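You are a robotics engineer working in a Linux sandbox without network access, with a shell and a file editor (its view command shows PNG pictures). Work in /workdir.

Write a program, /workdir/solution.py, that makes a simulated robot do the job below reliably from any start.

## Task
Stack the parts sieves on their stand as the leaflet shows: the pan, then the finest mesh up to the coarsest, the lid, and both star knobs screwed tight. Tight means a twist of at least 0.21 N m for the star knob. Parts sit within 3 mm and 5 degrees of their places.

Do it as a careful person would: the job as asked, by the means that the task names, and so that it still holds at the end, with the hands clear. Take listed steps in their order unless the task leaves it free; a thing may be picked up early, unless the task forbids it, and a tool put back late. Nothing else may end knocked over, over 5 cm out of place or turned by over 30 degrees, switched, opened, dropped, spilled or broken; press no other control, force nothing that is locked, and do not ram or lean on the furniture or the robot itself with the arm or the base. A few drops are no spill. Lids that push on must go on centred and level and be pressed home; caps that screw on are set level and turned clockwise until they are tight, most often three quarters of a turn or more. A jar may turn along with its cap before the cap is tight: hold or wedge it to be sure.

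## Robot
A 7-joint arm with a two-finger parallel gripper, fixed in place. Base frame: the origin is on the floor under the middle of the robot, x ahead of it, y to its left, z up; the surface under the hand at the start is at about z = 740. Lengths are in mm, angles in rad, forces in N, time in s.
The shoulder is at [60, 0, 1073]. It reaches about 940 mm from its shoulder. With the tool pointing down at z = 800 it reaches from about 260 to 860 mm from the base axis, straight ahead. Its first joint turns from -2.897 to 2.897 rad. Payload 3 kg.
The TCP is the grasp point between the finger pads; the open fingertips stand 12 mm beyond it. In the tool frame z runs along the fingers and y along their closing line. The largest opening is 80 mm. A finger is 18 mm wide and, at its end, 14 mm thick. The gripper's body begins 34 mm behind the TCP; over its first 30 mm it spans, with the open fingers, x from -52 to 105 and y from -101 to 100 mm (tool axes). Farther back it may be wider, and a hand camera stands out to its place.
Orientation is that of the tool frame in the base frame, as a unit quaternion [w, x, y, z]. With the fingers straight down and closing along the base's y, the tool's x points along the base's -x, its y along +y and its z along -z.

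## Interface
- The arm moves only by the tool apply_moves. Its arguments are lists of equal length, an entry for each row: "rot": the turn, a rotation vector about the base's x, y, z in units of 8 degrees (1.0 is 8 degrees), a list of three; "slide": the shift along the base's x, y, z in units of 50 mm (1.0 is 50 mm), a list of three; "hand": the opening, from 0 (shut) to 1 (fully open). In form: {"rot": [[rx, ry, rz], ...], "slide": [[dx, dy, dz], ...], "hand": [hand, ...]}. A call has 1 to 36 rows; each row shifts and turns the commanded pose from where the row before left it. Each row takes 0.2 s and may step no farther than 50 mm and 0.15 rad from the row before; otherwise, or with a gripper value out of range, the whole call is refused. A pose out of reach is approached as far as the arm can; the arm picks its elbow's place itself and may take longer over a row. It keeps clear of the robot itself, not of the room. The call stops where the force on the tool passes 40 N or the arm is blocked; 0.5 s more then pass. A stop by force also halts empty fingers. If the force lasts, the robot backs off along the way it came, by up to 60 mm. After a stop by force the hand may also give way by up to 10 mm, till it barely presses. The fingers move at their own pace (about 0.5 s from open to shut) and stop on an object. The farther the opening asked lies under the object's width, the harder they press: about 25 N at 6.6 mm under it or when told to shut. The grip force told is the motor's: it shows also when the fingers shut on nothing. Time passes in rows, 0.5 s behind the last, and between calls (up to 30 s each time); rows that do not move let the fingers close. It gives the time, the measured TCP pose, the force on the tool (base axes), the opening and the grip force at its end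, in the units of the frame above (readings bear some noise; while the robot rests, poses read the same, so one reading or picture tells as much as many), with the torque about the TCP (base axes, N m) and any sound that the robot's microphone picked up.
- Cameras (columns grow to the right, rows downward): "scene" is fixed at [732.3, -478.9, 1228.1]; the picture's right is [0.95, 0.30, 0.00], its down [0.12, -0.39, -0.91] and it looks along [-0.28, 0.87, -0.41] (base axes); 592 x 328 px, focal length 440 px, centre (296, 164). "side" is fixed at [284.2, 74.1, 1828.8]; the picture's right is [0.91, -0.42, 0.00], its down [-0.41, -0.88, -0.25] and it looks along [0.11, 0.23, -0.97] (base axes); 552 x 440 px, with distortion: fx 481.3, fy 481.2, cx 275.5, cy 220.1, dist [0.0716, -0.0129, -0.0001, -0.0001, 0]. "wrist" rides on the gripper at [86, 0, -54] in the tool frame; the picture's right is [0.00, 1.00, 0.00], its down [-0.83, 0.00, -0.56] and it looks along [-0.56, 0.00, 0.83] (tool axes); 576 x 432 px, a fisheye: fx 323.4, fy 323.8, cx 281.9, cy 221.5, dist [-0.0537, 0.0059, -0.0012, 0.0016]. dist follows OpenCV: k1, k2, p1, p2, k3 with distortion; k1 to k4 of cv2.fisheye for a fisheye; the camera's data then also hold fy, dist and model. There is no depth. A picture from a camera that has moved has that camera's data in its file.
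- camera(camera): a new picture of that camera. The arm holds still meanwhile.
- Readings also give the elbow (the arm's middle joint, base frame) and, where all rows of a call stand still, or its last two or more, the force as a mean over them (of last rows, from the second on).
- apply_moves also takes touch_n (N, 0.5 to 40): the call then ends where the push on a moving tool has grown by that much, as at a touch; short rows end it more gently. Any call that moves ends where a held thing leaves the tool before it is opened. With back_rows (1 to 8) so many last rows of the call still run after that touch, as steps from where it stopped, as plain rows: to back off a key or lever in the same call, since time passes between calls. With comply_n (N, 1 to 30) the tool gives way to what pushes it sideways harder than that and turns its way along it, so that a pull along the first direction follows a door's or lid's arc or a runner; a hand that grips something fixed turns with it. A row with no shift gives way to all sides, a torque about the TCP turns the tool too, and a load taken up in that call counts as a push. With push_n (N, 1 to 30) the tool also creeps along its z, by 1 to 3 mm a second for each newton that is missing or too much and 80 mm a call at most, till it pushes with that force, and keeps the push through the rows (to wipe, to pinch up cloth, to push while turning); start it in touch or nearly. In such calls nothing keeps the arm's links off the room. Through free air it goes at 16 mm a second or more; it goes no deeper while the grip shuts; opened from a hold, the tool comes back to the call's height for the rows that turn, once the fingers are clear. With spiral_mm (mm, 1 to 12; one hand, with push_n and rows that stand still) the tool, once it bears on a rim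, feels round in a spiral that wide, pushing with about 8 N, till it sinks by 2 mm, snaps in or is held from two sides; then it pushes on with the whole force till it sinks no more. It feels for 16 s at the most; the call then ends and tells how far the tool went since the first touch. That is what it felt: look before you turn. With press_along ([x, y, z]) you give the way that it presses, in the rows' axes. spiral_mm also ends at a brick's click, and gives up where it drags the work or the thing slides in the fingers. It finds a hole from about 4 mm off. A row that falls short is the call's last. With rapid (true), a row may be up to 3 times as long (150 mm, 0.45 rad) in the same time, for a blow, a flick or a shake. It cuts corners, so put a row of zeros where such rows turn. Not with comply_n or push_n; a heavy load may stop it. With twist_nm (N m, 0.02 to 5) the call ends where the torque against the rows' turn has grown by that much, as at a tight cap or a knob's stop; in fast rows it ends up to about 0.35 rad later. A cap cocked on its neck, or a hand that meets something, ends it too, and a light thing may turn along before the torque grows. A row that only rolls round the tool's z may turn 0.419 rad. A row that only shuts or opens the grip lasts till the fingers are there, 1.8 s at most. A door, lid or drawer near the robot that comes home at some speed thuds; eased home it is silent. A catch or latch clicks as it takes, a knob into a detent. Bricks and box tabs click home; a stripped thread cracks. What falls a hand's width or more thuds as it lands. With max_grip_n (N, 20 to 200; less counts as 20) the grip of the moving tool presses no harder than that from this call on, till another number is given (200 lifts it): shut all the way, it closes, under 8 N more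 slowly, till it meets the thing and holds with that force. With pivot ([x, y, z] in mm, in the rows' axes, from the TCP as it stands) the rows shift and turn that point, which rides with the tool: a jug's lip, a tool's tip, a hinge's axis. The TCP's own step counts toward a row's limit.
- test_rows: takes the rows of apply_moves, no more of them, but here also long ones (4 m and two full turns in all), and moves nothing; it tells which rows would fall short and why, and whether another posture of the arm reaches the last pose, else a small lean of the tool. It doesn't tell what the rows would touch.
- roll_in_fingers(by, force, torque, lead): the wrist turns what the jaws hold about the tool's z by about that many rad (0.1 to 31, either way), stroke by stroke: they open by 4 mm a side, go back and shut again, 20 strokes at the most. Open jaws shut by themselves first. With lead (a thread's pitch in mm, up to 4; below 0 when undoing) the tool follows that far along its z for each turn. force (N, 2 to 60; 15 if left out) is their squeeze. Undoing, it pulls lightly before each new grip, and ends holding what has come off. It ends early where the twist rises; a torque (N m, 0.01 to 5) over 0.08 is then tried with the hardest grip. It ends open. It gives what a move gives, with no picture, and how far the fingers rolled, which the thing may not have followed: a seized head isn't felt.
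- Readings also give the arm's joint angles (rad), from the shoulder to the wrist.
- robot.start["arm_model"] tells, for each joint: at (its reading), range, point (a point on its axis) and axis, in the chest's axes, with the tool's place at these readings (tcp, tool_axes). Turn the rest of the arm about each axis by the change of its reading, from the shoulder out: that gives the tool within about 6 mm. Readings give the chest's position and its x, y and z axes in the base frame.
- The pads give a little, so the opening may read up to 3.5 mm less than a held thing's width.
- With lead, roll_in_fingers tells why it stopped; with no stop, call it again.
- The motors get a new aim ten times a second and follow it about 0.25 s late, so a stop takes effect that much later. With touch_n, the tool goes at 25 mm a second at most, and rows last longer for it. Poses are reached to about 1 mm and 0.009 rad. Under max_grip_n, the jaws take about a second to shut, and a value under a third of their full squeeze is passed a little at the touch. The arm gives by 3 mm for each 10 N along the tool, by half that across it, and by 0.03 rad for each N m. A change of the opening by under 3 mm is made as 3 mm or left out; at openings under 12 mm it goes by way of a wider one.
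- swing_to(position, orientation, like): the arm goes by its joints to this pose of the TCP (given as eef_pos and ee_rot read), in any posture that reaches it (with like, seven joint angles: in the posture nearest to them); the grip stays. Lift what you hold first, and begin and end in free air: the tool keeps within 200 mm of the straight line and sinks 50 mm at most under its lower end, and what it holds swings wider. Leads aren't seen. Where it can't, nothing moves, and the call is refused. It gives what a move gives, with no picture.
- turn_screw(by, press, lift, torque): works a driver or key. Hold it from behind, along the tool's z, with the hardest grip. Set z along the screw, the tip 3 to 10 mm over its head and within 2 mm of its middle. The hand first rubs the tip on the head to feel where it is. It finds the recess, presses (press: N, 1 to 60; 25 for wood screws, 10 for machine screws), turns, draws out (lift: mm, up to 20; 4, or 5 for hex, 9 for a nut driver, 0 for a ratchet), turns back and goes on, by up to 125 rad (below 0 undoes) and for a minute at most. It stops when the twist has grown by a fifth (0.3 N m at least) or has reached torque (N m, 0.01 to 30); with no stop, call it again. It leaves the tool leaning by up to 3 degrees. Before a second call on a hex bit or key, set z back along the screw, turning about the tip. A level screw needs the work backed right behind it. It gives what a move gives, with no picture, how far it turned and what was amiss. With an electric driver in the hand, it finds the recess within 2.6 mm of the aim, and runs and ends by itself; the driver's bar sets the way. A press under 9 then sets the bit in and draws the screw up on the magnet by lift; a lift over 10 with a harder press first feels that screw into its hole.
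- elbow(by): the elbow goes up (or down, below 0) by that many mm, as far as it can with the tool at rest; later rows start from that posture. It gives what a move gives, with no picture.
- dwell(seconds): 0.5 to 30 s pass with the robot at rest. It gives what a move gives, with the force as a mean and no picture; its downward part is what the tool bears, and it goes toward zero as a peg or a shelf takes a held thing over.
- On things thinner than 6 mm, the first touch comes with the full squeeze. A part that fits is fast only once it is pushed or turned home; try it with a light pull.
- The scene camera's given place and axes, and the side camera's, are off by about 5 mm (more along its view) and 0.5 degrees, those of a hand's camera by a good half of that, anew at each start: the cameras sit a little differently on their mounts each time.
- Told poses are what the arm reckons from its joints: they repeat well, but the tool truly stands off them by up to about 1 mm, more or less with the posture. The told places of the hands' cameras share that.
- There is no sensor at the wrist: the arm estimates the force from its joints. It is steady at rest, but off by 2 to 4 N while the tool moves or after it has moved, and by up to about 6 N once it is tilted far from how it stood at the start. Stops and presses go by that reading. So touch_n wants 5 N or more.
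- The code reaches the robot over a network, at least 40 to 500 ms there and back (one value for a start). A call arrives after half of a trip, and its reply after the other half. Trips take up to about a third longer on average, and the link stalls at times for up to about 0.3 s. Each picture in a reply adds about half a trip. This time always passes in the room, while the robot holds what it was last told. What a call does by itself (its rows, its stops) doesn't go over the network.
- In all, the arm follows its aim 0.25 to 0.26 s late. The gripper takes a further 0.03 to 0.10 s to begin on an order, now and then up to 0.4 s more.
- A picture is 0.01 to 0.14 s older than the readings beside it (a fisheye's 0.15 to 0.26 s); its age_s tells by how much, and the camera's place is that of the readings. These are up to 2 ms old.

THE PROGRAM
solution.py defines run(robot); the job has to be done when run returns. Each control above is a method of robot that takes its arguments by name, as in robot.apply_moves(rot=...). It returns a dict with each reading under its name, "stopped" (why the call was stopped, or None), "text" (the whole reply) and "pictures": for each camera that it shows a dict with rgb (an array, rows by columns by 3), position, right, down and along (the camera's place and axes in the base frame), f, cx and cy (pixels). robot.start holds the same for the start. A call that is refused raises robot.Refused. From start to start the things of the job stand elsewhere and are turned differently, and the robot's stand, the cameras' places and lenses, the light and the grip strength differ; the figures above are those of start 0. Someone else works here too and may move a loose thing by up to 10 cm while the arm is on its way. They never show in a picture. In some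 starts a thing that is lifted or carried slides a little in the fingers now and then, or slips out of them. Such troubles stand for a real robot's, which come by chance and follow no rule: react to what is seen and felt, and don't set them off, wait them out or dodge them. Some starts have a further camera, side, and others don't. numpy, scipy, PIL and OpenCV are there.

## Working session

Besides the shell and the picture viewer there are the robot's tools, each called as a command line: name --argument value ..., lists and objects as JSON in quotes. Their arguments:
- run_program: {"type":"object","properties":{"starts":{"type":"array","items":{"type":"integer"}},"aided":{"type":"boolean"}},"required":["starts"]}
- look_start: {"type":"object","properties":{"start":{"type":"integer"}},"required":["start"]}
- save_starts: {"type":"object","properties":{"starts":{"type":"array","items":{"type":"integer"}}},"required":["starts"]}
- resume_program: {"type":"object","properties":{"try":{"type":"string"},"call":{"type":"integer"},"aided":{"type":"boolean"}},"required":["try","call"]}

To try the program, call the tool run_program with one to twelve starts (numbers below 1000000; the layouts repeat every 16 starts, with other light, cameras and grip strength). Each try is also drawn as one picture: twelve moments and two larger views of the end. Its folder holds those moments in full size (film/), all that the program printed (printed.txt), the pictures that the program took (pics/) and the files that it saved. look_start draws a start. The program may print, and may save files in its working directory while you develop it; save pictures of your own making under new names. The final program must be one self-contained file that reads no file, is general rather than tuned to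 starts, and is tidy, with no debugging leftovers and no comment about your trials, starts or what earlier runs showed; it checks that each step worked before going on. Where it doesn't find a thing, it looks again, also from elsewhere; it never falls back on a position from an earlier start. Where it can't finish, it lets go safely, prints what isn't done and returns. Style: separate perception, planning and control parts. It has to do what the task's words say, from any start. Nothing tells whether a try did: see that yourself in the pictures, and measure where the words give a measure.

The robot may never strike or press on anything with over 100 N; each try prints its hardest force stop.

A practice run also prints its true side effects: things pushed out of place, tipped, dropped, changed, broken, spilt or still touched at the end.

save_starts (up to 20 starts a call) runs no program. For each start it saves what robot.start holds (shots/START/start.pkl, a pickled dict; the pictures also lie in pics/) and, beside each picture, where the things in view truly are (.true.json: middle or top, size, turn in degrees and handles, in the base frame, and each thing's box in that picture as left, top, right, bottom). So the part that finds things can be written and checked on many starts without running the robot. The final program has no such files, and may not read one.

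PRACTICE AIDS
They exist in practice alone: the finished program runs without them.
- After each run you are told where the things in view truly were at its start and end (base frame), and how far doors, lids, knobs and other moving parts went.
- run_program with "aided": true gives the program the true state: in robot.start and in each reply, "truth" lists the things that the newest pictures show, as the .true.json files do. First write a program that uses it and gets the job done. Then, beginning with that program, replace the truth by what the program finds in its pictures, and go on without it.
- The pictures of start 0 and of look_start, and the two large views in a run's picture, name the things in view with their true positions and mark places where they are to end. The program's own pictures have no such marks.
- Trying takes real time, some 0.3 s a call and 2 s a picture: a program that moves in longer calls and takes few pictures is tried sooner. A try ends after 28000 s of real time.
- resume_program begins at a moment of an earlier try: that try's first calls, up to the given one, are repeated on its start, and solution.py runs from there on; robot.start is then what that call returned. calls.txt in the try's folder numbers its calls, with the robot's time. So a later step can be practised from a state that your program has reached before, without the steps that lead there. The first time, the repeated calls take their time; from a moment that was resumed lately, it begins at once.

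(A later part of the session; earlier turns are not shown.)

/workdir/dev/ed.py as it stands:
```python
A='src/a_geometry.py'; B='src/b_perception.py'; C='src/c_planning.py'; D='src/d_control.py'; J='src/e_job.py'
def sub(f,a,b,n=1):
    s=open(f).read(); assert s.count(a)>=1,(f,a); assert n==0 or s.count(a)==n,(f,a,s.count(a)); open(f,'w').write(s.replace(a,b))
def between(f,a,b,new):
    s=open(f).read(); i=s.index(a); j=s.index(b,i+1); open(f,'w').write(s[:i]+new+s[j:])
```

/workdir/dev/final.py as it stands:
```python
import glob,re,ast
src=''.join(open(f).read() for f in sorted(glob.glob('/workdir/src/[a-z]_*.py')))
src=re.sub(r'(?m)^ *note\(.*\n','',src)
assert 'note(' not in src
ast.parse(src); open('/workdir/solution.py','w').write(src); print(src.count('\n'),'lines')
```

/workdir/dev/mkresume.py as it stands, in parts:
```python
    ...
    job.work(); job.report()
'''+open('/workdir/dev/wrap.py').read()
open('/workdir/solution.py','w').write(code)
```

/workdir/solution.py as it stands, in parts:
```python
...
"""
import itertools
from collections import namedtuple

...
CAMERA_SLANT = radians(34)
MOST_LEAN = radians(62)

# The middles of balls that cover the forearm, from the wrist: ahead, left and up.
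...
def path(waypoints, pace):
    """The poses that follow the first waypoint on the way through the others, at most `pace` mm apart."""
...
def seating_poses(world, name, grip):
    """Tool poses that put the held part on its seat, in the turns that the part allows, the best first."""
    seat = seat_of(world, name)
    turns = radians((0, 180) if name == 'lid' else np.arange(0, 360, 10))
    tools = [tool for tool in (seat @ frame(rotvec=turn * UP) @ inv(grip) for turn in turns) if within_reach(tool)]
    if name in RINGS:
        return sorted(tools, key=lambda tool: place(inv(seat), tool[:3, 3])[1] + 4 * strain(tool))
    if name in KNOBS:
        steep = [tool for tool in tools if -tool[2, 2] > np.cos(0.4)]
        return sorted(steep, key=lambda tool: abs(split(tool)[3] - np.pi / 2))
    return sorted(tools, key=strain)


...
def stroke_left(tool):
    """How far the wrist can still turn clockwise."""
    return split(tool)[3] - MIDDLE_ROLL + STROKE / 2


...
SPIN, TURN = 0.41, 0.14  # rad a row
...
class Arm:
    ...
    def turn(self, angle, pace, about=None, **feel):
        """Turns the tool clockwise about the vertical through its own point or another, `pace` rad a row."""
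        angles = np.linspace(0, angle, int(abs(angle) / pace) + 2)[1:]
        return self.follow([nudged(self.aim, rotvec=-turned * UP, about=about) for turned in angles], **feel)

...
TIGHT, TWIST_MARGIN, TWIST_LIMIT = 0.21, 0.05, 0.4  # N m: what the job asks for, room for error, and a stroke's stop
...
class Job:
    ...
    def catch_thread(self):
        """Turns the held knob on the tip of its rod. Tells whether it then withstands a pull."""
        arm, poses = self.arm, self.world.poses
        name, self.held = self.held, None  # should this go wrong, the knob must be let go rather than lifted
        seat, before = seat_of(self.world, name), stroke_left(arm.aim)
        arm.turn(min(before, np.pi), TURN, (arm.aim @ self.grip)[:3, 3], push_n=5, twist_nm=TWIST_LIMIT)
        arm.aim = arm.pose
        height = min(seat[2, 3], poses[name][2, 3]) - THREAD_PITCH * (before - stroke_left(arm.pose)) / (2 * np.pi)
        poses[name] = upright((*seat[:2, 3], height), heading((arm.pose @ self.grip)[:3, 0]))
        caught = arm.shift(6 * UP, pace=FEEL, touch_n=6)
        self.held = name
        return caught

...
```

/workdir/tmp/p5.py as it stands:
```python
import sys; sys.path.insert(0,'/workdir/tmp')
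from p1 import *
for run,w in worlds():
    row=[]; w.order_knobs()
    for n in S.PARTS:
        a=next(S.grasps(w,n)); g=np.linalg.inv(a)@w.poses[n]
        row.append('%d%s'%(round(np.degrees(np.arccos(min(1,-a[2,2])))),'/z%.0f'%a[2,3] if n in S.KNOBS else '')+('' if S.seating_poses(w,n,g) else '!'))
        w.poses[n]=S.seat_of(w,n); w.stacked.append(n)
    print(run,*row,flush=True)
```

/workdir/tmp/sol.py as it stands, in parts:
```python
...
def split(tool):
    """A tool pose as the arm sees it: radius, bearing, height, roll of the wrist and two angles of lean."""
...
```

run_program --starts '[112,113,114,115,122,138,1001,2005,3011,4014,5007,6008]'

```text
start 112: the program ran to its end; ended at 641 s after 396 calls; force stops 0; side effects: none; picture: runs/037_start112/film.png
truly, at the start (base frame, mm): grey catch pan middle [504.0, 171.0, 759.0], turned -83.0 degrees; yellow fine sieve middle [103.0, 611.0, 759.0], turned -41.0 degrees; green medium sieve middle [688.0, 231.0, 759.0], turned 24.0 degrees; red coarse sieve middle [228.0, 487.0, 759.0], turned 122.0 degrees; blue sieve lid middle [284.0, 665.0, 761.0], turned -53.0 degrees; star knob middle [453.0, 554.0, 749.0], turned 59.0 degrees; star knob middle [671.0, 96.0, 749.0], turned 30.0 degrees; sieve stand middle [435.0, 407.0, 825.0], turned -45.0 degrees
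truly, at the end (base frame, mm): grey catch pan middle [435.0, 406.0, 773.0], turned -38.0 degrees; yellow fine sieve middle [435.0, 406.0, 805.0], turned -58.0 degrees; green medium sieve middle [434.0, 407.0, 837.0], turned 67.0 degrees; red coarse sieve middle [434.0, 407.0, 869.0], turned 126.0 degrees; blue sieve lid middle [434.0, 407.0, 903.0], turned -46.0 degrees; star knob middle [488.0, 350.0, 910.0], turned 105.0 degrees; star knob middle [380.0, 461.0, 910.0], turned 106.0 degrees; sieve stand middle [434.0, 405.0, 825.0], turned -46.0 degrees; leaflet middle [703.0, 588.0, 873.0], turned -30.0 degrees
Setback: there is no room to take the first knob.
Done. The knobs took 0.43 and 0.41 N m.

start 113: the program ran to its end; ended at 561 s after 363 calls; force stops 0; side effects: none; picture: runs/037_start113/film.png
truly, at the start (base frame, mm): grey catch pan middle [699.0, 253.0, 759.0], turned 146.0 degrees; yellow fine sieve middle [81.0, 692.0, 759.0], turned -40.0 degrees; green medium sieve middle [584.0, 140.0, 759.0], turned -167.0 degrees; red coarse sieve middle [236.0, 489.0, 759.0], turned 29.0 degrees; blue sieve lid middle [330.0, 660.0, 761.0], turned -43.0 degrees; star knob middle [615.0, 373.0, 749.0], turned -15.0 degrees; star knob middle [546.0, 444.0, 749.0], turned 165.0 degrees
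truly, at the end (base frame, mm): grey catch pan middle [435.0, 407.0, 773.0], turned -154.0 degrees; yellow fine sieve middle [435.0, 406.0, 805.0], turned -56.0 degrees; green medium sieve middle [435.0, 406.0, 837.0], turned -101.0 degrees; red coarse sieve middle [435.0, 407.0, 869.0], turned 33.0 degrees; blue sieve lid middle [436.0, 407.0, 903.0], turned -46.0 degrees; star knob middle [489.0, 351.0, 910.0], turned 0.0 degrees; star knob middle [382.0, 462.0, 910.0], turned 57.0 degrees; sieve stand middle [435.0, 407.0, 825.0], turned -46.0 degrees; leaflet middle [719.0, 534.0, 873.0], turned -52.0 degrees
Done. The knobs took 0.32 and 0.27 N m.

start 114: the program ran to its end; ended at 520 s after 351 calls; force stops 0; side effects: none; picture: runs/037_start114/film.png
truly, at the start (base frame, mm): grey catch pan middle [586.0, 81.0, 759.0], turned 138.0 degrees; yellow fine sieve middle [152.0, 616.0, 759.0], turned 10.0 degrees; green medium sieve middle [755.0, 22.0, 759.0], turned -94.0 degrees; red coarse sieve middle [281.0, 436.0, 759.0], turned 30.0 degrees; blue sieve lid middle [407.0, 620.0, 761.0], turned -32.0 degrees; star knob middle [643.0, 177.0, 749.0], turned 30.0 degrees; star knob middle [418.0, 226.0, 749.0], turned -59.0 degrees
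truly, at the end (base frame, mm): grey catch pan middle [503.0, 336.0, 773.0], turned -156.0 degrees; yellow fine sieve middle [503.0, 336.0, 805.0], turned -6.0 degrees; green medium sieve middle [504.0, 336.0, 837.0], turned -16.0 degrees; red coarse sieve middle [503.0, 336.0, 869.0], turned 35.0 degrees; blue sieve lid middle [503.0, 336.0, 903.0], turned -44.0 degrees; star knob middle [558.0, 281.0, 910.0], turned -8.0 degrees; star knob middle [449.0, 390.0, 910.0], turned -20.0 degrees; sieve stand middle [504.0, 335.0, 825.0], turned -45.0 degrees; leaflet middle [808.0, 445.0, 873.0], turned -64.0 degrees
Done. The knobs took 0.30 and 0.27 N m.

start 115: the program ran to its end; ended at 624 s after 374 calls; force stops 0; side effects: none; picture: runs/037_start115/film.png
truly, at the start (base frame, mm): grey catch pan middle [557.0, -117.0, 759.0], turned -97.0 degrees; yellow fine sieve middle [553.0, 517.0, 759.0], turned 10.0 degrees; green medium sieve middle [576.0, -346.0, 759.0], turned -126.0 degrees; red coarse sieve middle [560.0, 304.0, 759.0], turned 4.0 degrees; blue sieve lid middle [709.0, 294.0, 761.0], turned -88.0 degrees; star knob middle [756.0, -143.0, 749.0], turned -73.0 degrees; star knob middle [793.0, 104.0, 749.0], turned -61.0 degrees
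truly, at the end (base frame, mm): grey catch pan middle [645.0, 81.0, 773.0], turned -48.0 degrees; yellow fine sieve middle [645.0, 81.0, 805.0], turned -1.0 degrees; green medium sieve middle [645.0, 81.0, 837.0], turned -67.0 degrees; red coarse sieve middle [645.0, 81.0, 869.0], turned 3.0 degrees; blue sieve lid middle [645.0, 81.0, 903.0], turned -90.0 degrees; star knob middle [645.0, 3.0, 910.0], turned -65.0 degrees; star knob middle [646.0, 157.0, 910.0], turned -1.0 degrees; sieve stand middle [646.0, 80.0, 825.0], turned -91.0 degrees; leaflet middle [945.0, 43.0, 873.0], turned -94.0 degrees
Setback: the fingers missed the lid.
Done. The knobs took 0.36 and 0.32 N m.

start 122: the program ran to its end; ended at 703 s after 435 calls; force stops 0; side effects: none; picture: runs/037_start122/film.png
truly, at the start (base frame, mm): grey catch pan middle [551.0, 40.0, 759.0], turned 36.0 degrees; yellow fine sieve middle [119.0, 506.0, 759.0], turned 11.0 degrees; green medium sieve middle [775.0, 47.0, 759.0], turned -49.0 degrees; red coarse sieve middle [268.0, 340.0, 759.0], turned 27.0 degrees; blue sieve lid middle [424.0, 610.0, 761.0], turned -165.0 degrees; star knob middle [556.0, 304.0, 749.0], turned -39.0 degrees; star knob middle [642.0, -51.0, 749.0], turned 179.0 degrees; sieve stand middle [470.0, 230.0, 825.0], turned -45.0 degrees
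truly, at the end (base frame, mm): grey catch pan middle [467.0, 230.0, 773.0], turned 101.0 degrees; yellow fine sieve middle [467.0, 229.0, 805.0], turned -2.0 degrees; green medium sieve middle [467.0, 230.0, 837.0], turned 27.0 degrees; red coarse sieve middle [467.0, 229.0, 869.0], turned 93.0 degrees; blue sieve lid middle [467.0, 229.0, 903.0], turned 136.0 degrees; star knob middle [411.0, 283.0, 910.0], turned -146.0 degrees; star knob middle [523.0, 176.0, 910.0], turned 165.0 degrees; sieve stand middle [467.0, 229.0, 825.0], turned -44.0 degrees; leaflet middle [731.0, 419.0, 873.0], turned -35.0 degrees
Setback: a pose was out of reach.
Setback: the second knob is not where it was.
Setback: the second knob has to be taken another way.
Done. The knobs took 0.35 and 0.28 N m.

start 138: the program ran to its end; ended at 521 s after 370 calls; force stops 0; side effects: none; picture: runs/037_start138/film.png
truly, at the start (base frame, mm): grey catch pan middle [551.0, 40.0, 759.0], turned 36.0 degrees; yellow fine sieve middle [119.0, 506.0, 759.0], turned 11.0 degrees; green medium sieve middle [775.0, 47.0, 759.0], turned -49.0 degrees; red coarse sieve middle [268.0, 340.0, 759.0], turned 27.0 degrees; blue sieve lid middle [424.0, 610.0, 761.0], turned -165.0 degrees; star knob middle [556.0, 304.0, 749.0], turned -39.0 degrees; star knob middle [642.0, -51.0, 749.0], turned 179.0 degrees; sieve stand middle [470.0, 230.0, 825.0], turned -45.0 degrees
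truly, at the end (base frame, mm): grey catch pan middle [468.0, 229.0, 773.0], turned 93.0 degrees; yellow fine sieve middle [468.0, 230.0, 805.0], turned -1.0 degrees; green medium sieve middle [468.0, 230.0, 837.0], turned 27.0 degrees; red coarse sieve middle [469.0, 230.0, 869.0], turned 85.0 degrees; blue sieve lid middle [468.0, 229.0, 903.0], turned 136.0 degrees; star knob middle [413.0, 283.0, 910.0], turned 152.0 degrees; star knob middle [523.0, 175.0, 910.0], turned 152.0 degrees; sieve stand middle [468.0, 229.0, 825.0], turned -44.0 degrees; leaflet middle [731.0, 419.0, 873.0], turned -35.0 degrees
Done. The knobs took 0.38 and 0.47 N m.

start 1001: the program ran to its end; ended at 516 s after 362 calls; force stops 0; side effects: none; picture: runs/037_start1001/film.png
truly, at the start (base frame, mm): grey catch pan middle [625.0, 210.0, 759.0], turned -52.0 degrees; yellow fine sieve middle [201.0, 660.0, 759.0], turned 156.0 degrees; green medium sieve middle [778.0, 128.0, 759.0], turned -65.0 degrees; red coarse sieve middle [347.0, 510.0, 759.0], turned 40.0 degrees; blue sieve lid middle [396.0, 817.0, 761.0], turned 148.0 degrees; star knob middle [741.0, 408.0, 749.0], turned 155.0 degrees; star knob middle [494.0, 276.0, 749.0], turned 145.0 degrees
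truly, at the end (base frame, mm): grey catch pan middle [540.0, 442.0, 773.0], turned -7.0 degrees; yellow fine sieve middle [540.0, 442.0, 805.0], turned 161.0 degrees; green medium sieve middle [540.0, 441.0, 837.0], turned -1.0 degrees; red coarse sieve middle [540.0, 442.0, 869.0], turned 52.0 degrees; blue sieve lid middle [541.0, 442.0, 903.0], turned 135.0 degrees; star knob middle [595.0, 387.0, 910.0], turned 124.0 degrees; star knob middle [486.0, 496.0, 910.0], turned 167.0 degrees; sieve stand middle [540.0, 442.0, 825.0], turned -45.0 degrees; leaflet middle [799.0, 623.0, 873.0], turned -51.0 degrees
Done. The knobs took 0.47 and 0.39 N m.

start 2005: the program ran to its end; ended at 561 s after 360 calls; force stops 0; side effects: none; picture: runs/037_start2005/film.png
truly, at the start (base frame, mm): grey catch pan middle [866.0, 70.0, 759.0], turned 79.0 degrees; yellow fine sieve middle [163.0, 545.0, 759.0], turned -53.0 degrees; green medium sieve middle [705.0, -40.0, 759.0], turned 106.0 degrees; red coarse sieve middle [366.0, 262.0, 759.0], turned -50.0 degrees; blue sieve lid middle [411.0, 583.0, 761.0], turned -45.0 degrees; star knob middle [679.0, 178.0, 749.0], turned 8.0 degrees; star knob middle [532.0, 124.0, 749.0], turned 169.0 degrees; sieve stand middle [506.0, 336.0, 825.0], turned -45.0 degrees
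truly, at the end (base frame, mm): grey catch pan middle [505.0, 336.0, 773.0], turned 123.0 degrees; yellow fine sieve middle [506.0, 337.0, 805.0], turned -68.0 degrees; green medium sieve middle [506.0, 337.0, 837.0], turned -179.0 degrees; red coarse sieve middle [506.0, 337.0, 869.0], turned 14.0 degrees; blue sieve lid middle [506.0, 336.0, 903.0], turned -45.0 degrees; star knob middle [560.0, 282.0, 910.0], turned -27.0 degrees; star knob middle [452.0, 391.0, 910.0], turned -143.0 degrees; sieve stand middle [506.0, 337.0, 825.0], turned -45.0 degrees; leaflet middle [769.0, 424.0, 873.0], turned -44.0 degrees
Done. The knobs took 0.41 and 0.37 N m.

start 3011: the program ran to its end; ended at 562 s after 378 calls; force stops 0; side effects: none; picture: runs/037_start3011/film.png
truly, at the start (base frame, mm): grey catch pan middle [557.0, -117.0, 759.0], turned -97.0 degrees; yellow fine sieve middle [554.0, 517.0, 759.0], turned 10.0 degrees; green medium sieve middle [576.0, -346.0, 759.0], turned -126.0 degrees; red coarse sieve middle [560.0, 304.0, 759.0], turned 4.0 degrees; blue sieve lid middle [709.0, 294.0, 761.0], turned -88.0 degrees; star knob middle [756.0, -143.0, 749.0], turned -73.0 degrees; star knob middle [793.0, 104.0, 749.0], turned -61.0 degrees; sieve stand middle [645.0, 80.0, 825.0], turned -90.0 degrees; leaflet middle [945.0, 43.0, 873.0], turned -94.0 degrees
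truly, at the end (base frame, mm): grey catch pan middle [645.0, 80.0, 773.0], turned -53.0 degrees; yellow fine sieve middle [645.0, 80.0, 805.0], turned 0.0 degrees; green medium sieve middle [645.0, 80.0, 837.0], turned -66.0 degrees; red coarse sieve middle [645.0, 79.0, 869.0], turned 3.0 degrees; blue sieve lid middle [646.0, 80.0, 903.0], turned -90.0 degrees; star knob middle [644.0, 2.0, 910.0], turned -65.0 degrees; star knob middle [646.0, 156.0, 910.0], turned -3.0 degrees; sieve stand middle [645.0, 79.0, 825.0], turned -90.0 degrees; leaflet middle [945.0, 43.0, 873.0], turned -94.0 degrees
Setback: the fingers met something on their way to the pan.
Done. The knobs took 0.43 and 0.36 N m.

start 4014: the program ran to its end; ended at 576 s after 353 calls; force stops 0; side effects: none; picture: runs/037_start4014/film.png
truly, at the start (base frame, mm): grey catch pan middle [485.0, 238.0, 759.0], turned 27.0 degrees; yellow fine sieve middle [53.0, 791.0, 759.0], turned -11.0 degrees; green medium sieve middle [723.0, 195.0, 759.0], turned 51.0 degrees; red coarse sieve middle [143.0, 633.0, 759.0], turned -87.0 degrees; blue sieve lid middle [297.0, 731.0, 761.0], turned -32.0 degrees; star knob middle [667.0, 458.0, 749.0], turned 41.0 degrees; star knob middle [572.0, 398.0, 749.0], turned -12.0 degrees; sieve stand middle [435.0, 477.0, 825.0], turned -45.0 degrees
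truly, at the end (base frame, mm): grey catch pan middle [435.0, 477.0, 773.0], turned 72.0 degrees; yellow fine sieve middle [435.0, 477.0, 805.0], turned -36.0 degrees; green medium sieve middle [435.0, 477.0, 837.0], turned 93.0 degrees; red coarse sieve middle [435.0, 477.0, 869.0], turned -102.0 degrees; blue sieve lid middle [435.0, 477.0, 903.0], turned -45.0 degrees; star knob middle [489.0, 423.0, 910.0], turned 7.0 degrees; star knob middle [381.0, 532.0, 910.0], turned -63.0 degrees; sieve stand middle [435.0, 477.0, 825.0], turned -45.0 degrees; leaflet middle [599.0, 718.0, 873.0], turned -45.0 degrees
Done. The knobs took 0.37 and 0.42 N m.

start 5007: the program ran to its end; ended at 547 s after 353 calls; force stops 0; side effects: none; picture: runs/037_start5007/film.png
truly, at the start (base frame, mm): grey catch pan middle [590.0, 321.0, 759.0], turned 87.0 degrees; yellow fine sieve middle [53.0, 758.0, 759.0], turned 40.0 degrees; green medium sieve middle [671.0, 113.0, 759.0], turned 68.0 degrees; red coarse sieve middle [165.0, 545.0, 759.0], turned -30.0 degrees; blue sieve lid middle [310.0, 670.0, 761.0], turned -158.0 degrees; star knob middle [698.0, 368.0, 749.0], turned 137.0 degrees; star knob middle [825.0, 207.0, 749.0], turned 12.0 degrees
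truly, at the end (base frame, mm): grey catch pan middle [435.0, 476.0, 773.0], turned 133.0 degrees; yellow fine sieve middle [435.0, 476.0, 805.0], turned 24.0 degrees; green medium sieve middle [434.0, 476.0, 837.0], turned 134.0 degrees; red coarse sieve middle [435.0, 476.0, 869.0], turned -46.0 degrees; blue sieve lid middle [434.0, 477.0, 903.0], turned 135.0 degrees; star knob middle [379.0, 531.0, 910.0], turned 168.0 degrees; star knob middle [488.0, 423.0, 910.0], turned 61.0 degrees; sieve stand middle [434.0, 477.0, 825.0], turned -45.0 degrees; leaflet middle [601.0, 724.0, 873.0], turned -39.0 degrees
Done. The knobs took 0.28 and 0.29 N m.

start 6008: the program ran to its end; ended at 797 s after 538 calls; force stops 0; side effects: none; picture: runs/037_start6008/film.png
truly, at the start (base frame, mm): grey catch pan middle [359.0, 232.0, 759.0], turned 15.0 degrees; yellow fine sieve middle [-106.0, 692.0, 759.0], turned 178.0 degrees; green medium sieve middle [577.0, 85.0, 759.0], turned 106.0 degrees; red coarse sieve middle [31.0, 569.0, 759.0], turned -57.0 degrees; blue sieve lid middle [130.0, 794.0, 761.0], turned 70.0 degrees; star knob middle [413.0, 441.0, 749.0], turned -147.0 degrees; star knob middle [491.0, 370.0, 749.0], turned 77.0 degrees; sieve stand middle [258.0, 442.0, 825.0], turned -45.0 degrees; leaflet middle [486.0, 614.0, 873.0], turned -49.0 degrees
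truly, at the end (base frame, mm): grey catch pan middle [257.0, 442.0, 773.0], turned 140.0 degrees; yellow fine sieve middle [257.0, 442.0, 805.0], turned 151.0 degrees; green medium sieve middle [257.0, 442.0, 837.0], turned 170.0 degrees; red coarse sieve middle [258.0, 442.0, 869.0], turned -73.0 degrees; blue sieve lid middle [258.0, 443.0, 903.0], turned 134.0 degrees; star knob middle [204.0, 497.0, 910.0], turned -39.0 degrees; star knob middle [312.0, 387.0, 910.0], turned 79.0 degrees; sieve stand middle [258.0, 442.0, 825.0], turned -46.0 degrees; leaflet middle [486.0, 614.0, 873.0], turned -49.0 degrees
Setback: stopped in row 4: the held thing left the tool; the commanded pose is now the measured one.
Setback: stopped in row 4: the held thing left the tool; the commanded pose is now the measured one.
Setback: the lid does not go in.
Done. The knobs took 0.31 and 0.30 N m.
```

```bash
cd /workdir; cat > tmp/sheet.py <<'E'
import cv2,glob,numpy as np,sys
rows=[]
for a in sys.argv[1:]:
    run,lo,hi=a.split(':'); f=sorted(glob.glob(f'runs/{run}/pics/*_wrist.png'))
    calls=['start']+[l.split()[0] for l in open(f'runs/{run}/calls.txt') if 'camera' in l]
    im=[cv2.putText(cv2.resize(cv2.imread(f[i]),None,fx=.5,fy=.5,interpolation=cv2.INTER_AREA),'%s %d #%s'%(run[9:],i,calls[i]),(4,16),0,.55,(255,255,255),2) for i in range(int(lo),int(hi))]
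    im+=[im[0]*0]*(-len(im)%6); rows+=[np.hstack(im[i:i+6]) for i in range(0,len(im),6)]
cv2.imwrite('tmp/v.png',np.vstack(rows))
E
python3 tmp/sheet.py 037_start115:28:40 037_start3011:7:19
```

```text
(no output)
```

View /workdir/tmp/v.png

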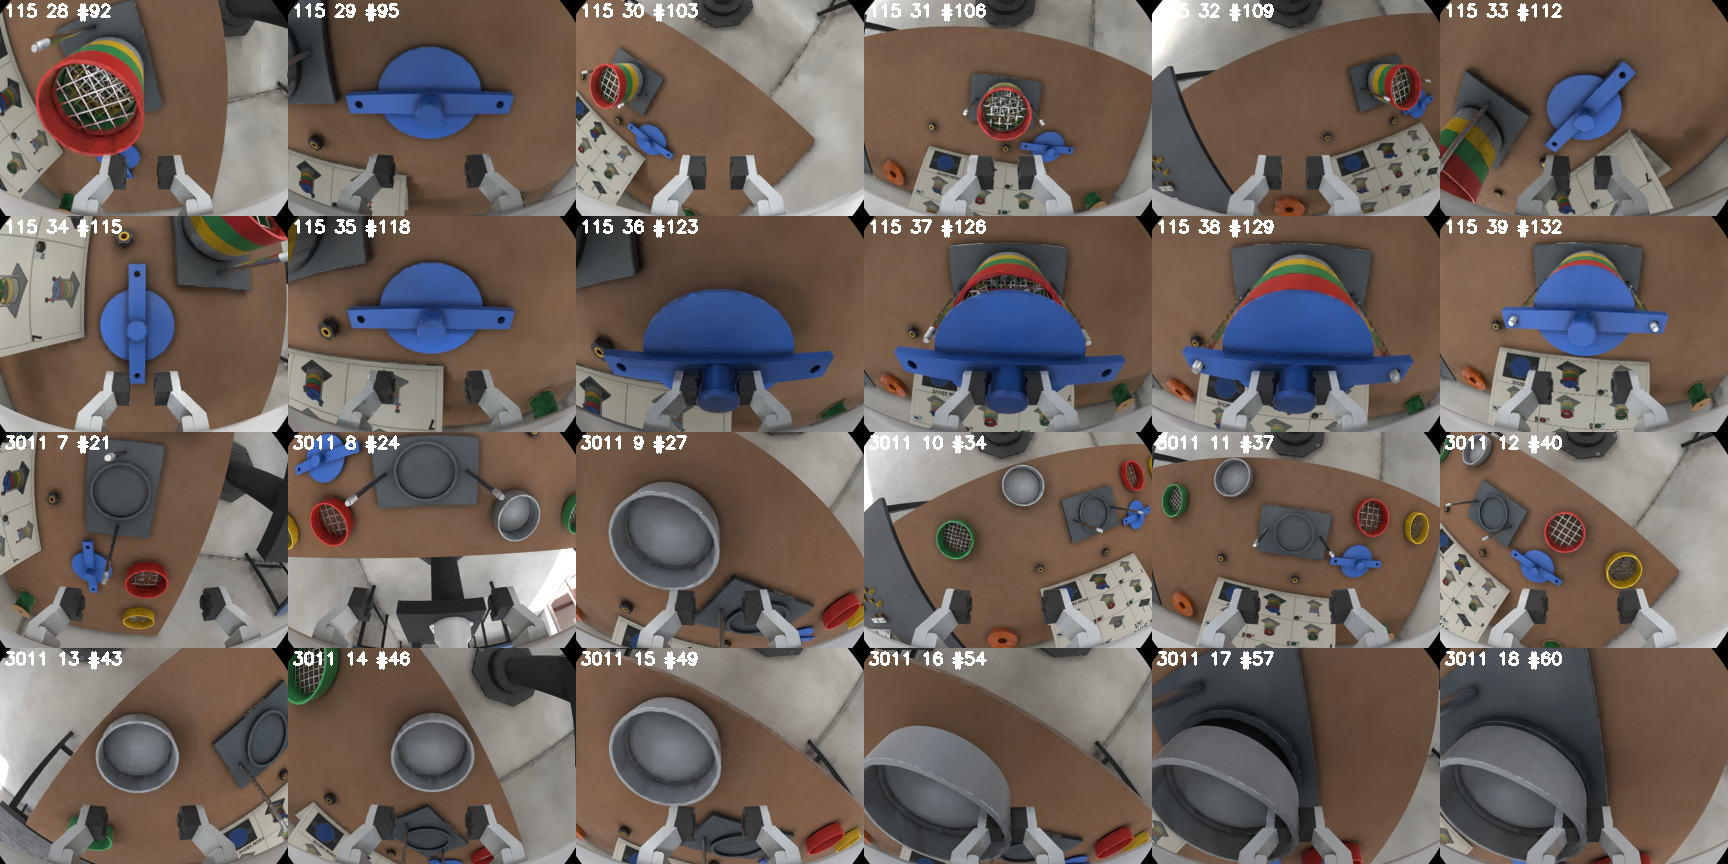

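```bash
cd /workdir; python3 tmp/sheet.py 037_start112:32:44 037_start122:37:61
```

```text
(no output)
```

View /workdir/tmp/v.png

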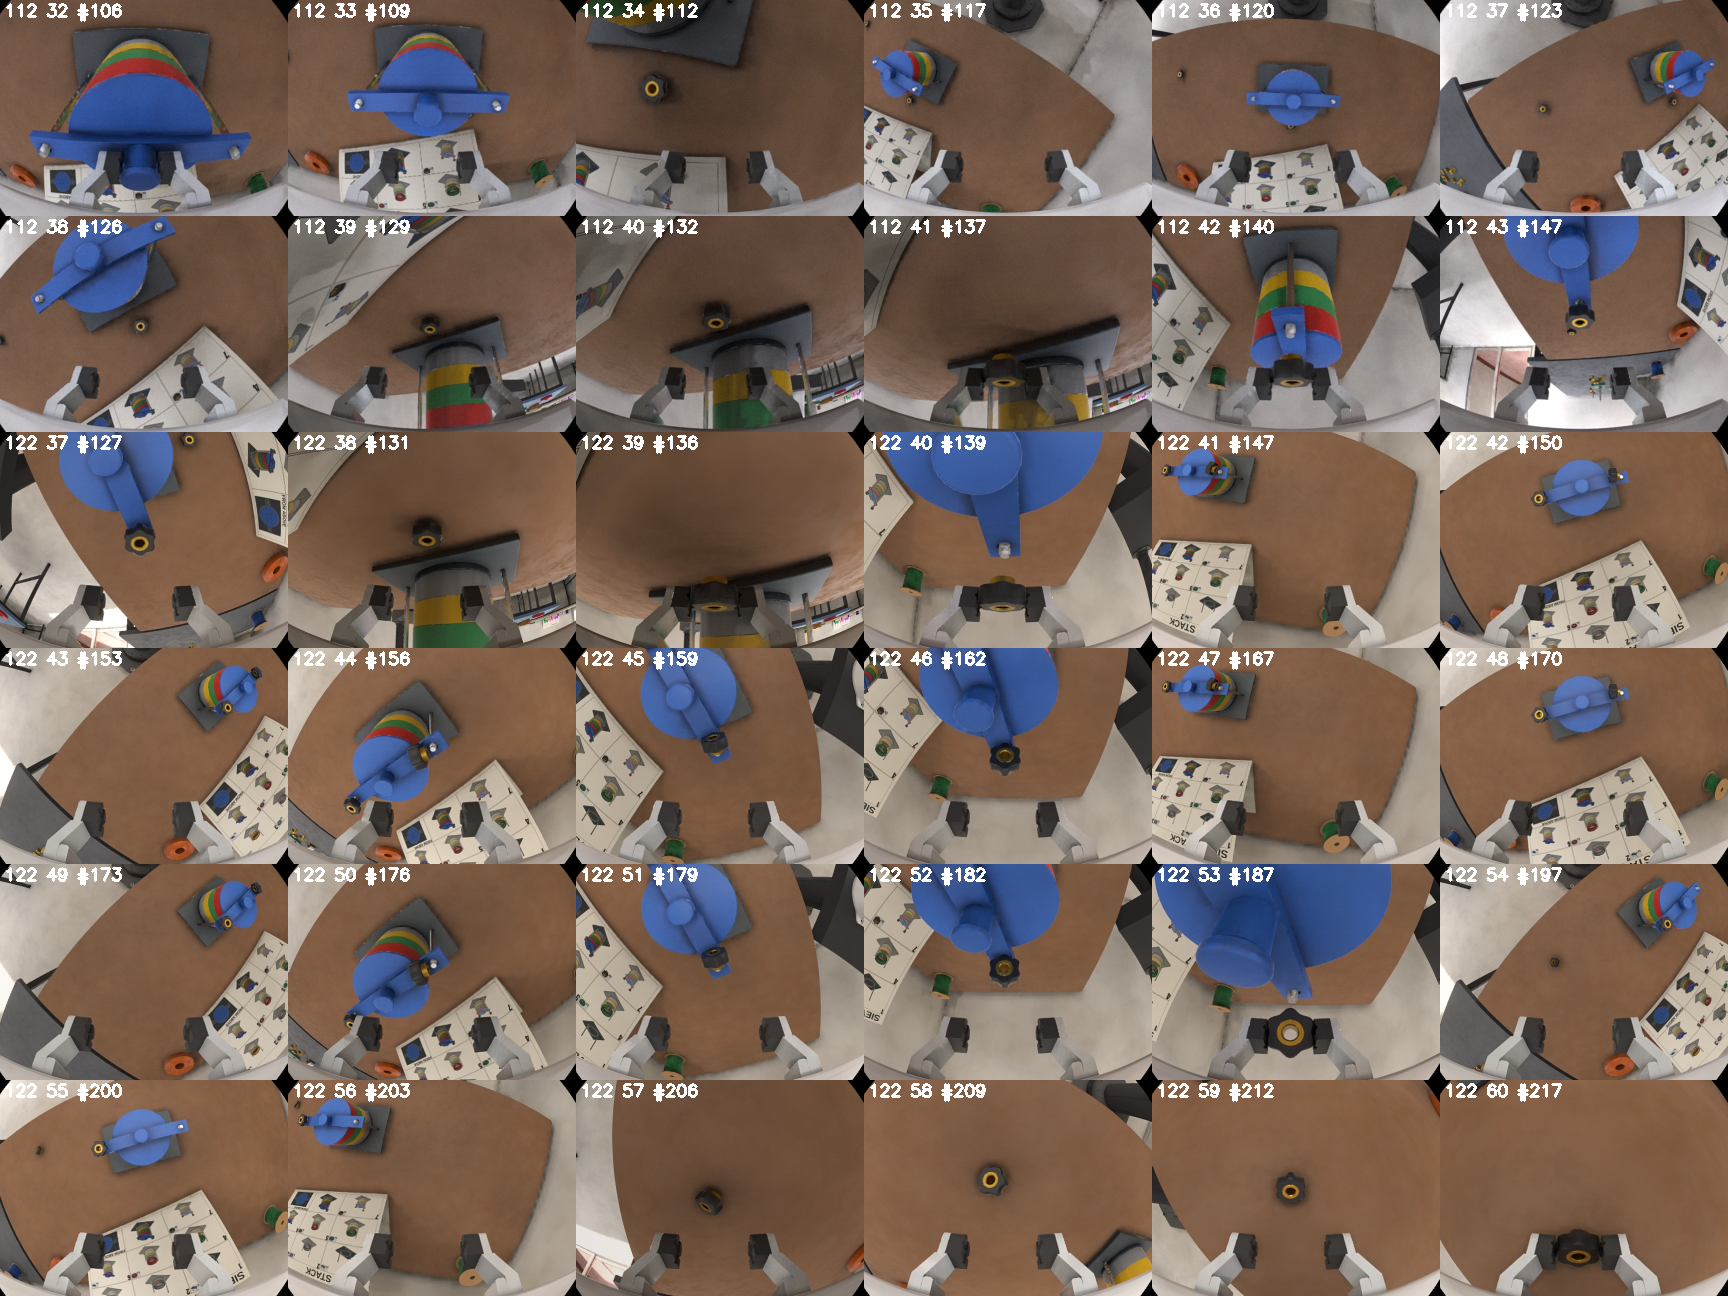

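```bash
cd /workdir; ls runs/037_start6008/pics/*_wrist.png | wc -l; python3 tmp/sheet.py 037_start6008:30:66
```

```text
81
```

View /workdir/tmp/v.png

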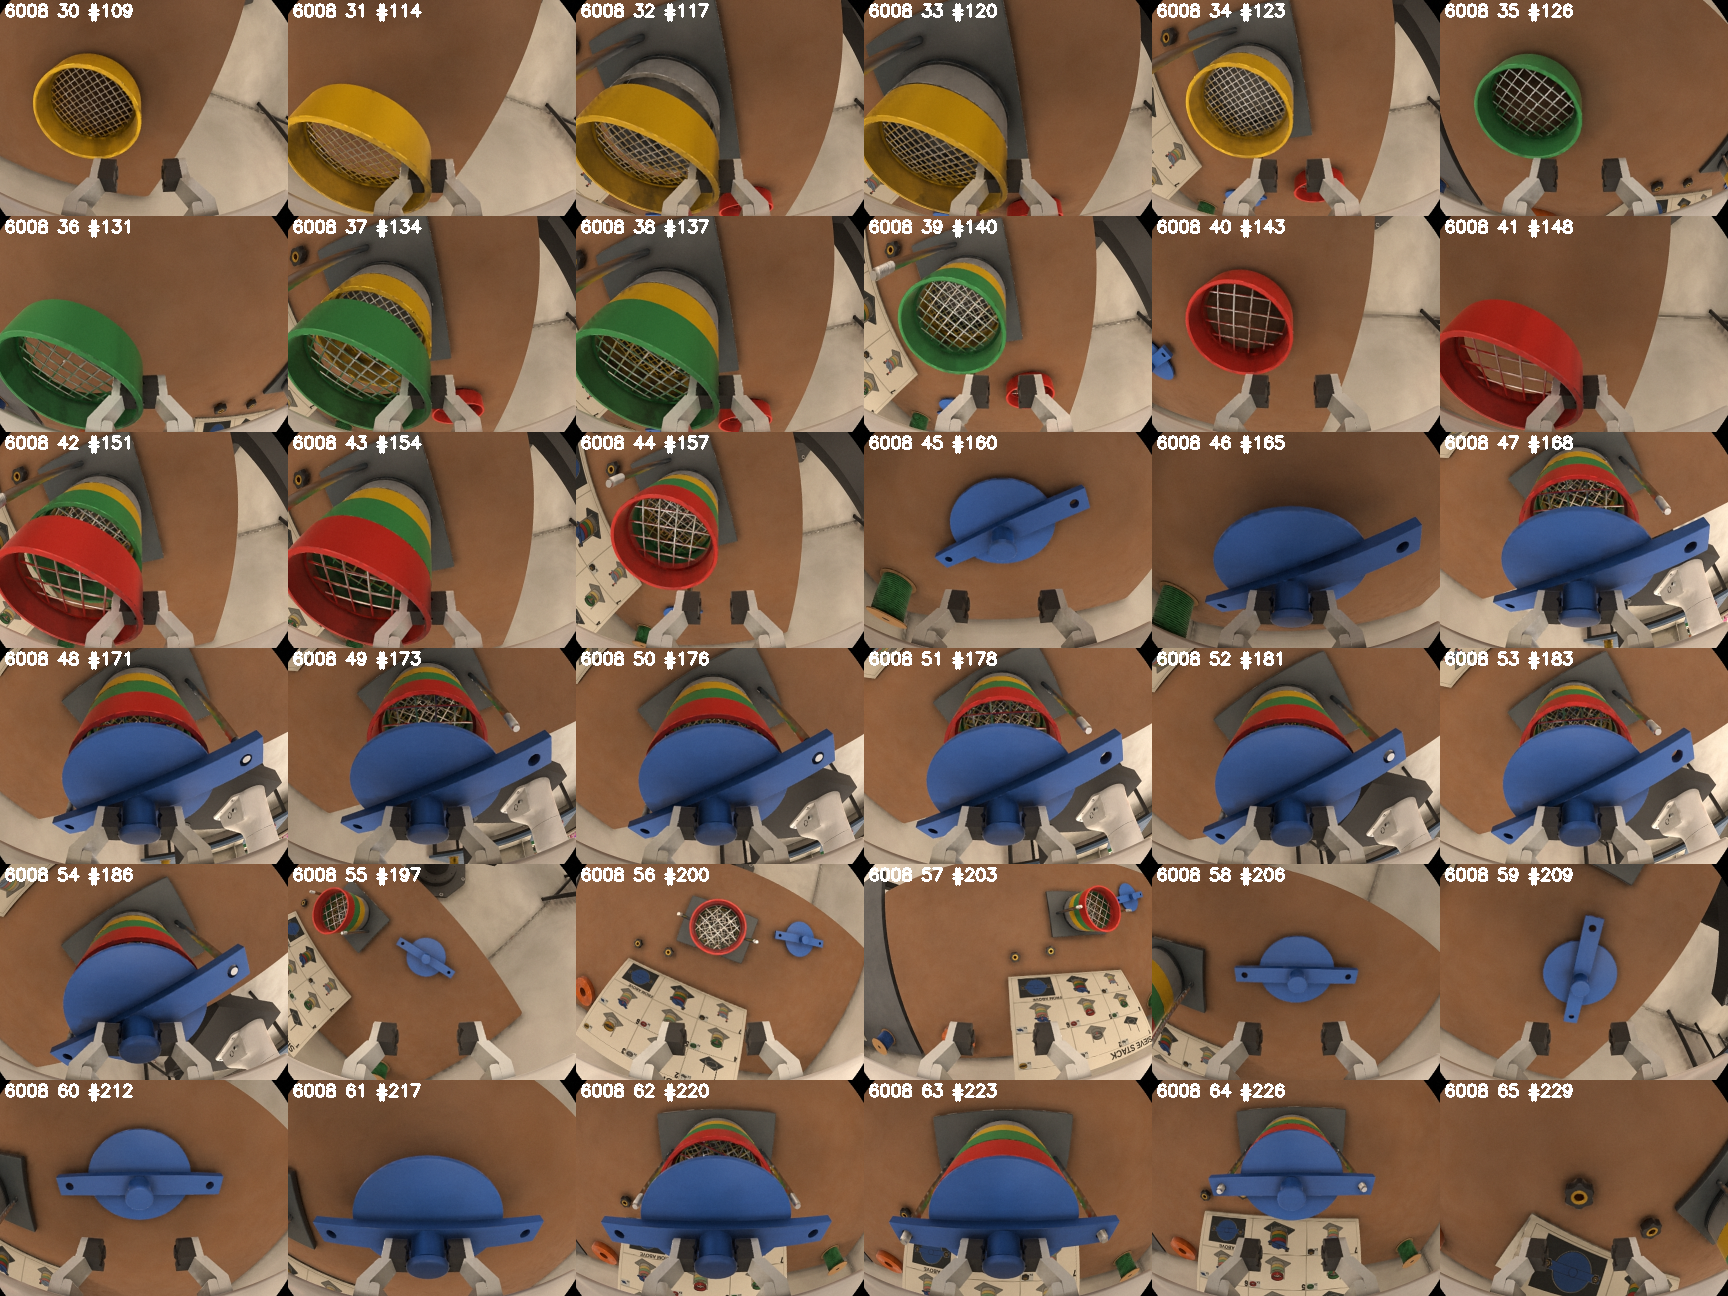

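```bash
cd /workdir; cat > tmp/e.py <<'E'
import sys; sys.path.insert(0,'/workdir/dev')
from ed import *
sub(C,'''        steep = [tool for tool in tools if -tool[2, 2] > np.cos(0.4)]
        return sorted(steep, key=lambda tool: abs(split(tool)[3] - np.pi / 2))
''','''        steep = [tool for tool in tools if -tool[2, 2] > np.cos(MOST_SCREWING_LEAN)]
        return sorted(steep, key=lambda tool: abs(stroke_left(tool) - radians(215)))
''')
sub(C,'''MOST_LEAN = radians(62)
''','''MOST_LEAN, MOST_SCREWING_LEAN = radians(62), radians(16)
''')
sub(J,'''        arm.turn(min(before, np.pi), TURN, (arm.aim @ self.grip)[:3, 3], push_n=5, twist_nm=TWIST_LIMIT)
''','''        with contextlib.suppress(Setback):  # if the turn ends early, the pull still tells what has come of it
            arm.turn(min(before, np.pi), TURN, (arm.aim @ self.grip)[:3, 3], push_n=5, twist_nm=TWIST_LIMIT)
''')
sub(A,'''import itertools
''','''import contextlib
import itertools
''')
E
python3 tmp/e.py; python3 tmp/p5.py 2>&1 | tail -17; python3 dev/final.py; cp solution.py tmp/final_3.py
```

```text
017_start0 0 0 0 0 0 20/z759! 0/z755
017_start2 0 0 0 0 0 0/z755 0/z755
017_start4 0 0 0 0 0 0/z755 10/z755
017_start5 0 0 0 0 0 0/z755 0/z755
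017_start6 0 0 0 0 0 0/z759 0/z755
017_start7 0 0 0 0 0 0/z755 0/z755
018_start1 0 0 0 0 0 10/z759 10/z755
018_start8 0 0 0 0 10 0/z755 10/z759
018_start9 0 0 0 0 40 10/z759 0/z755
018_start10 0 0 0 0 0 0/z755 20/z759!
018_start11 0 0 0 0 0 0/z755 10/z759
018_start12 0 0 0 0 0 0/z755 0/z755
018_start13 0 0 0 0 0 0/z755 0/z755
018_start14 0 0 0 0 0 0/z755 10/z759
018_start15 0 0 0 0 0 10/z759 0/z755
022_start3 0 0 0 0 0 10/z759 0/z755
022_start9 0 0 0 0 40 10/z759 0/z755
1445 lines
```

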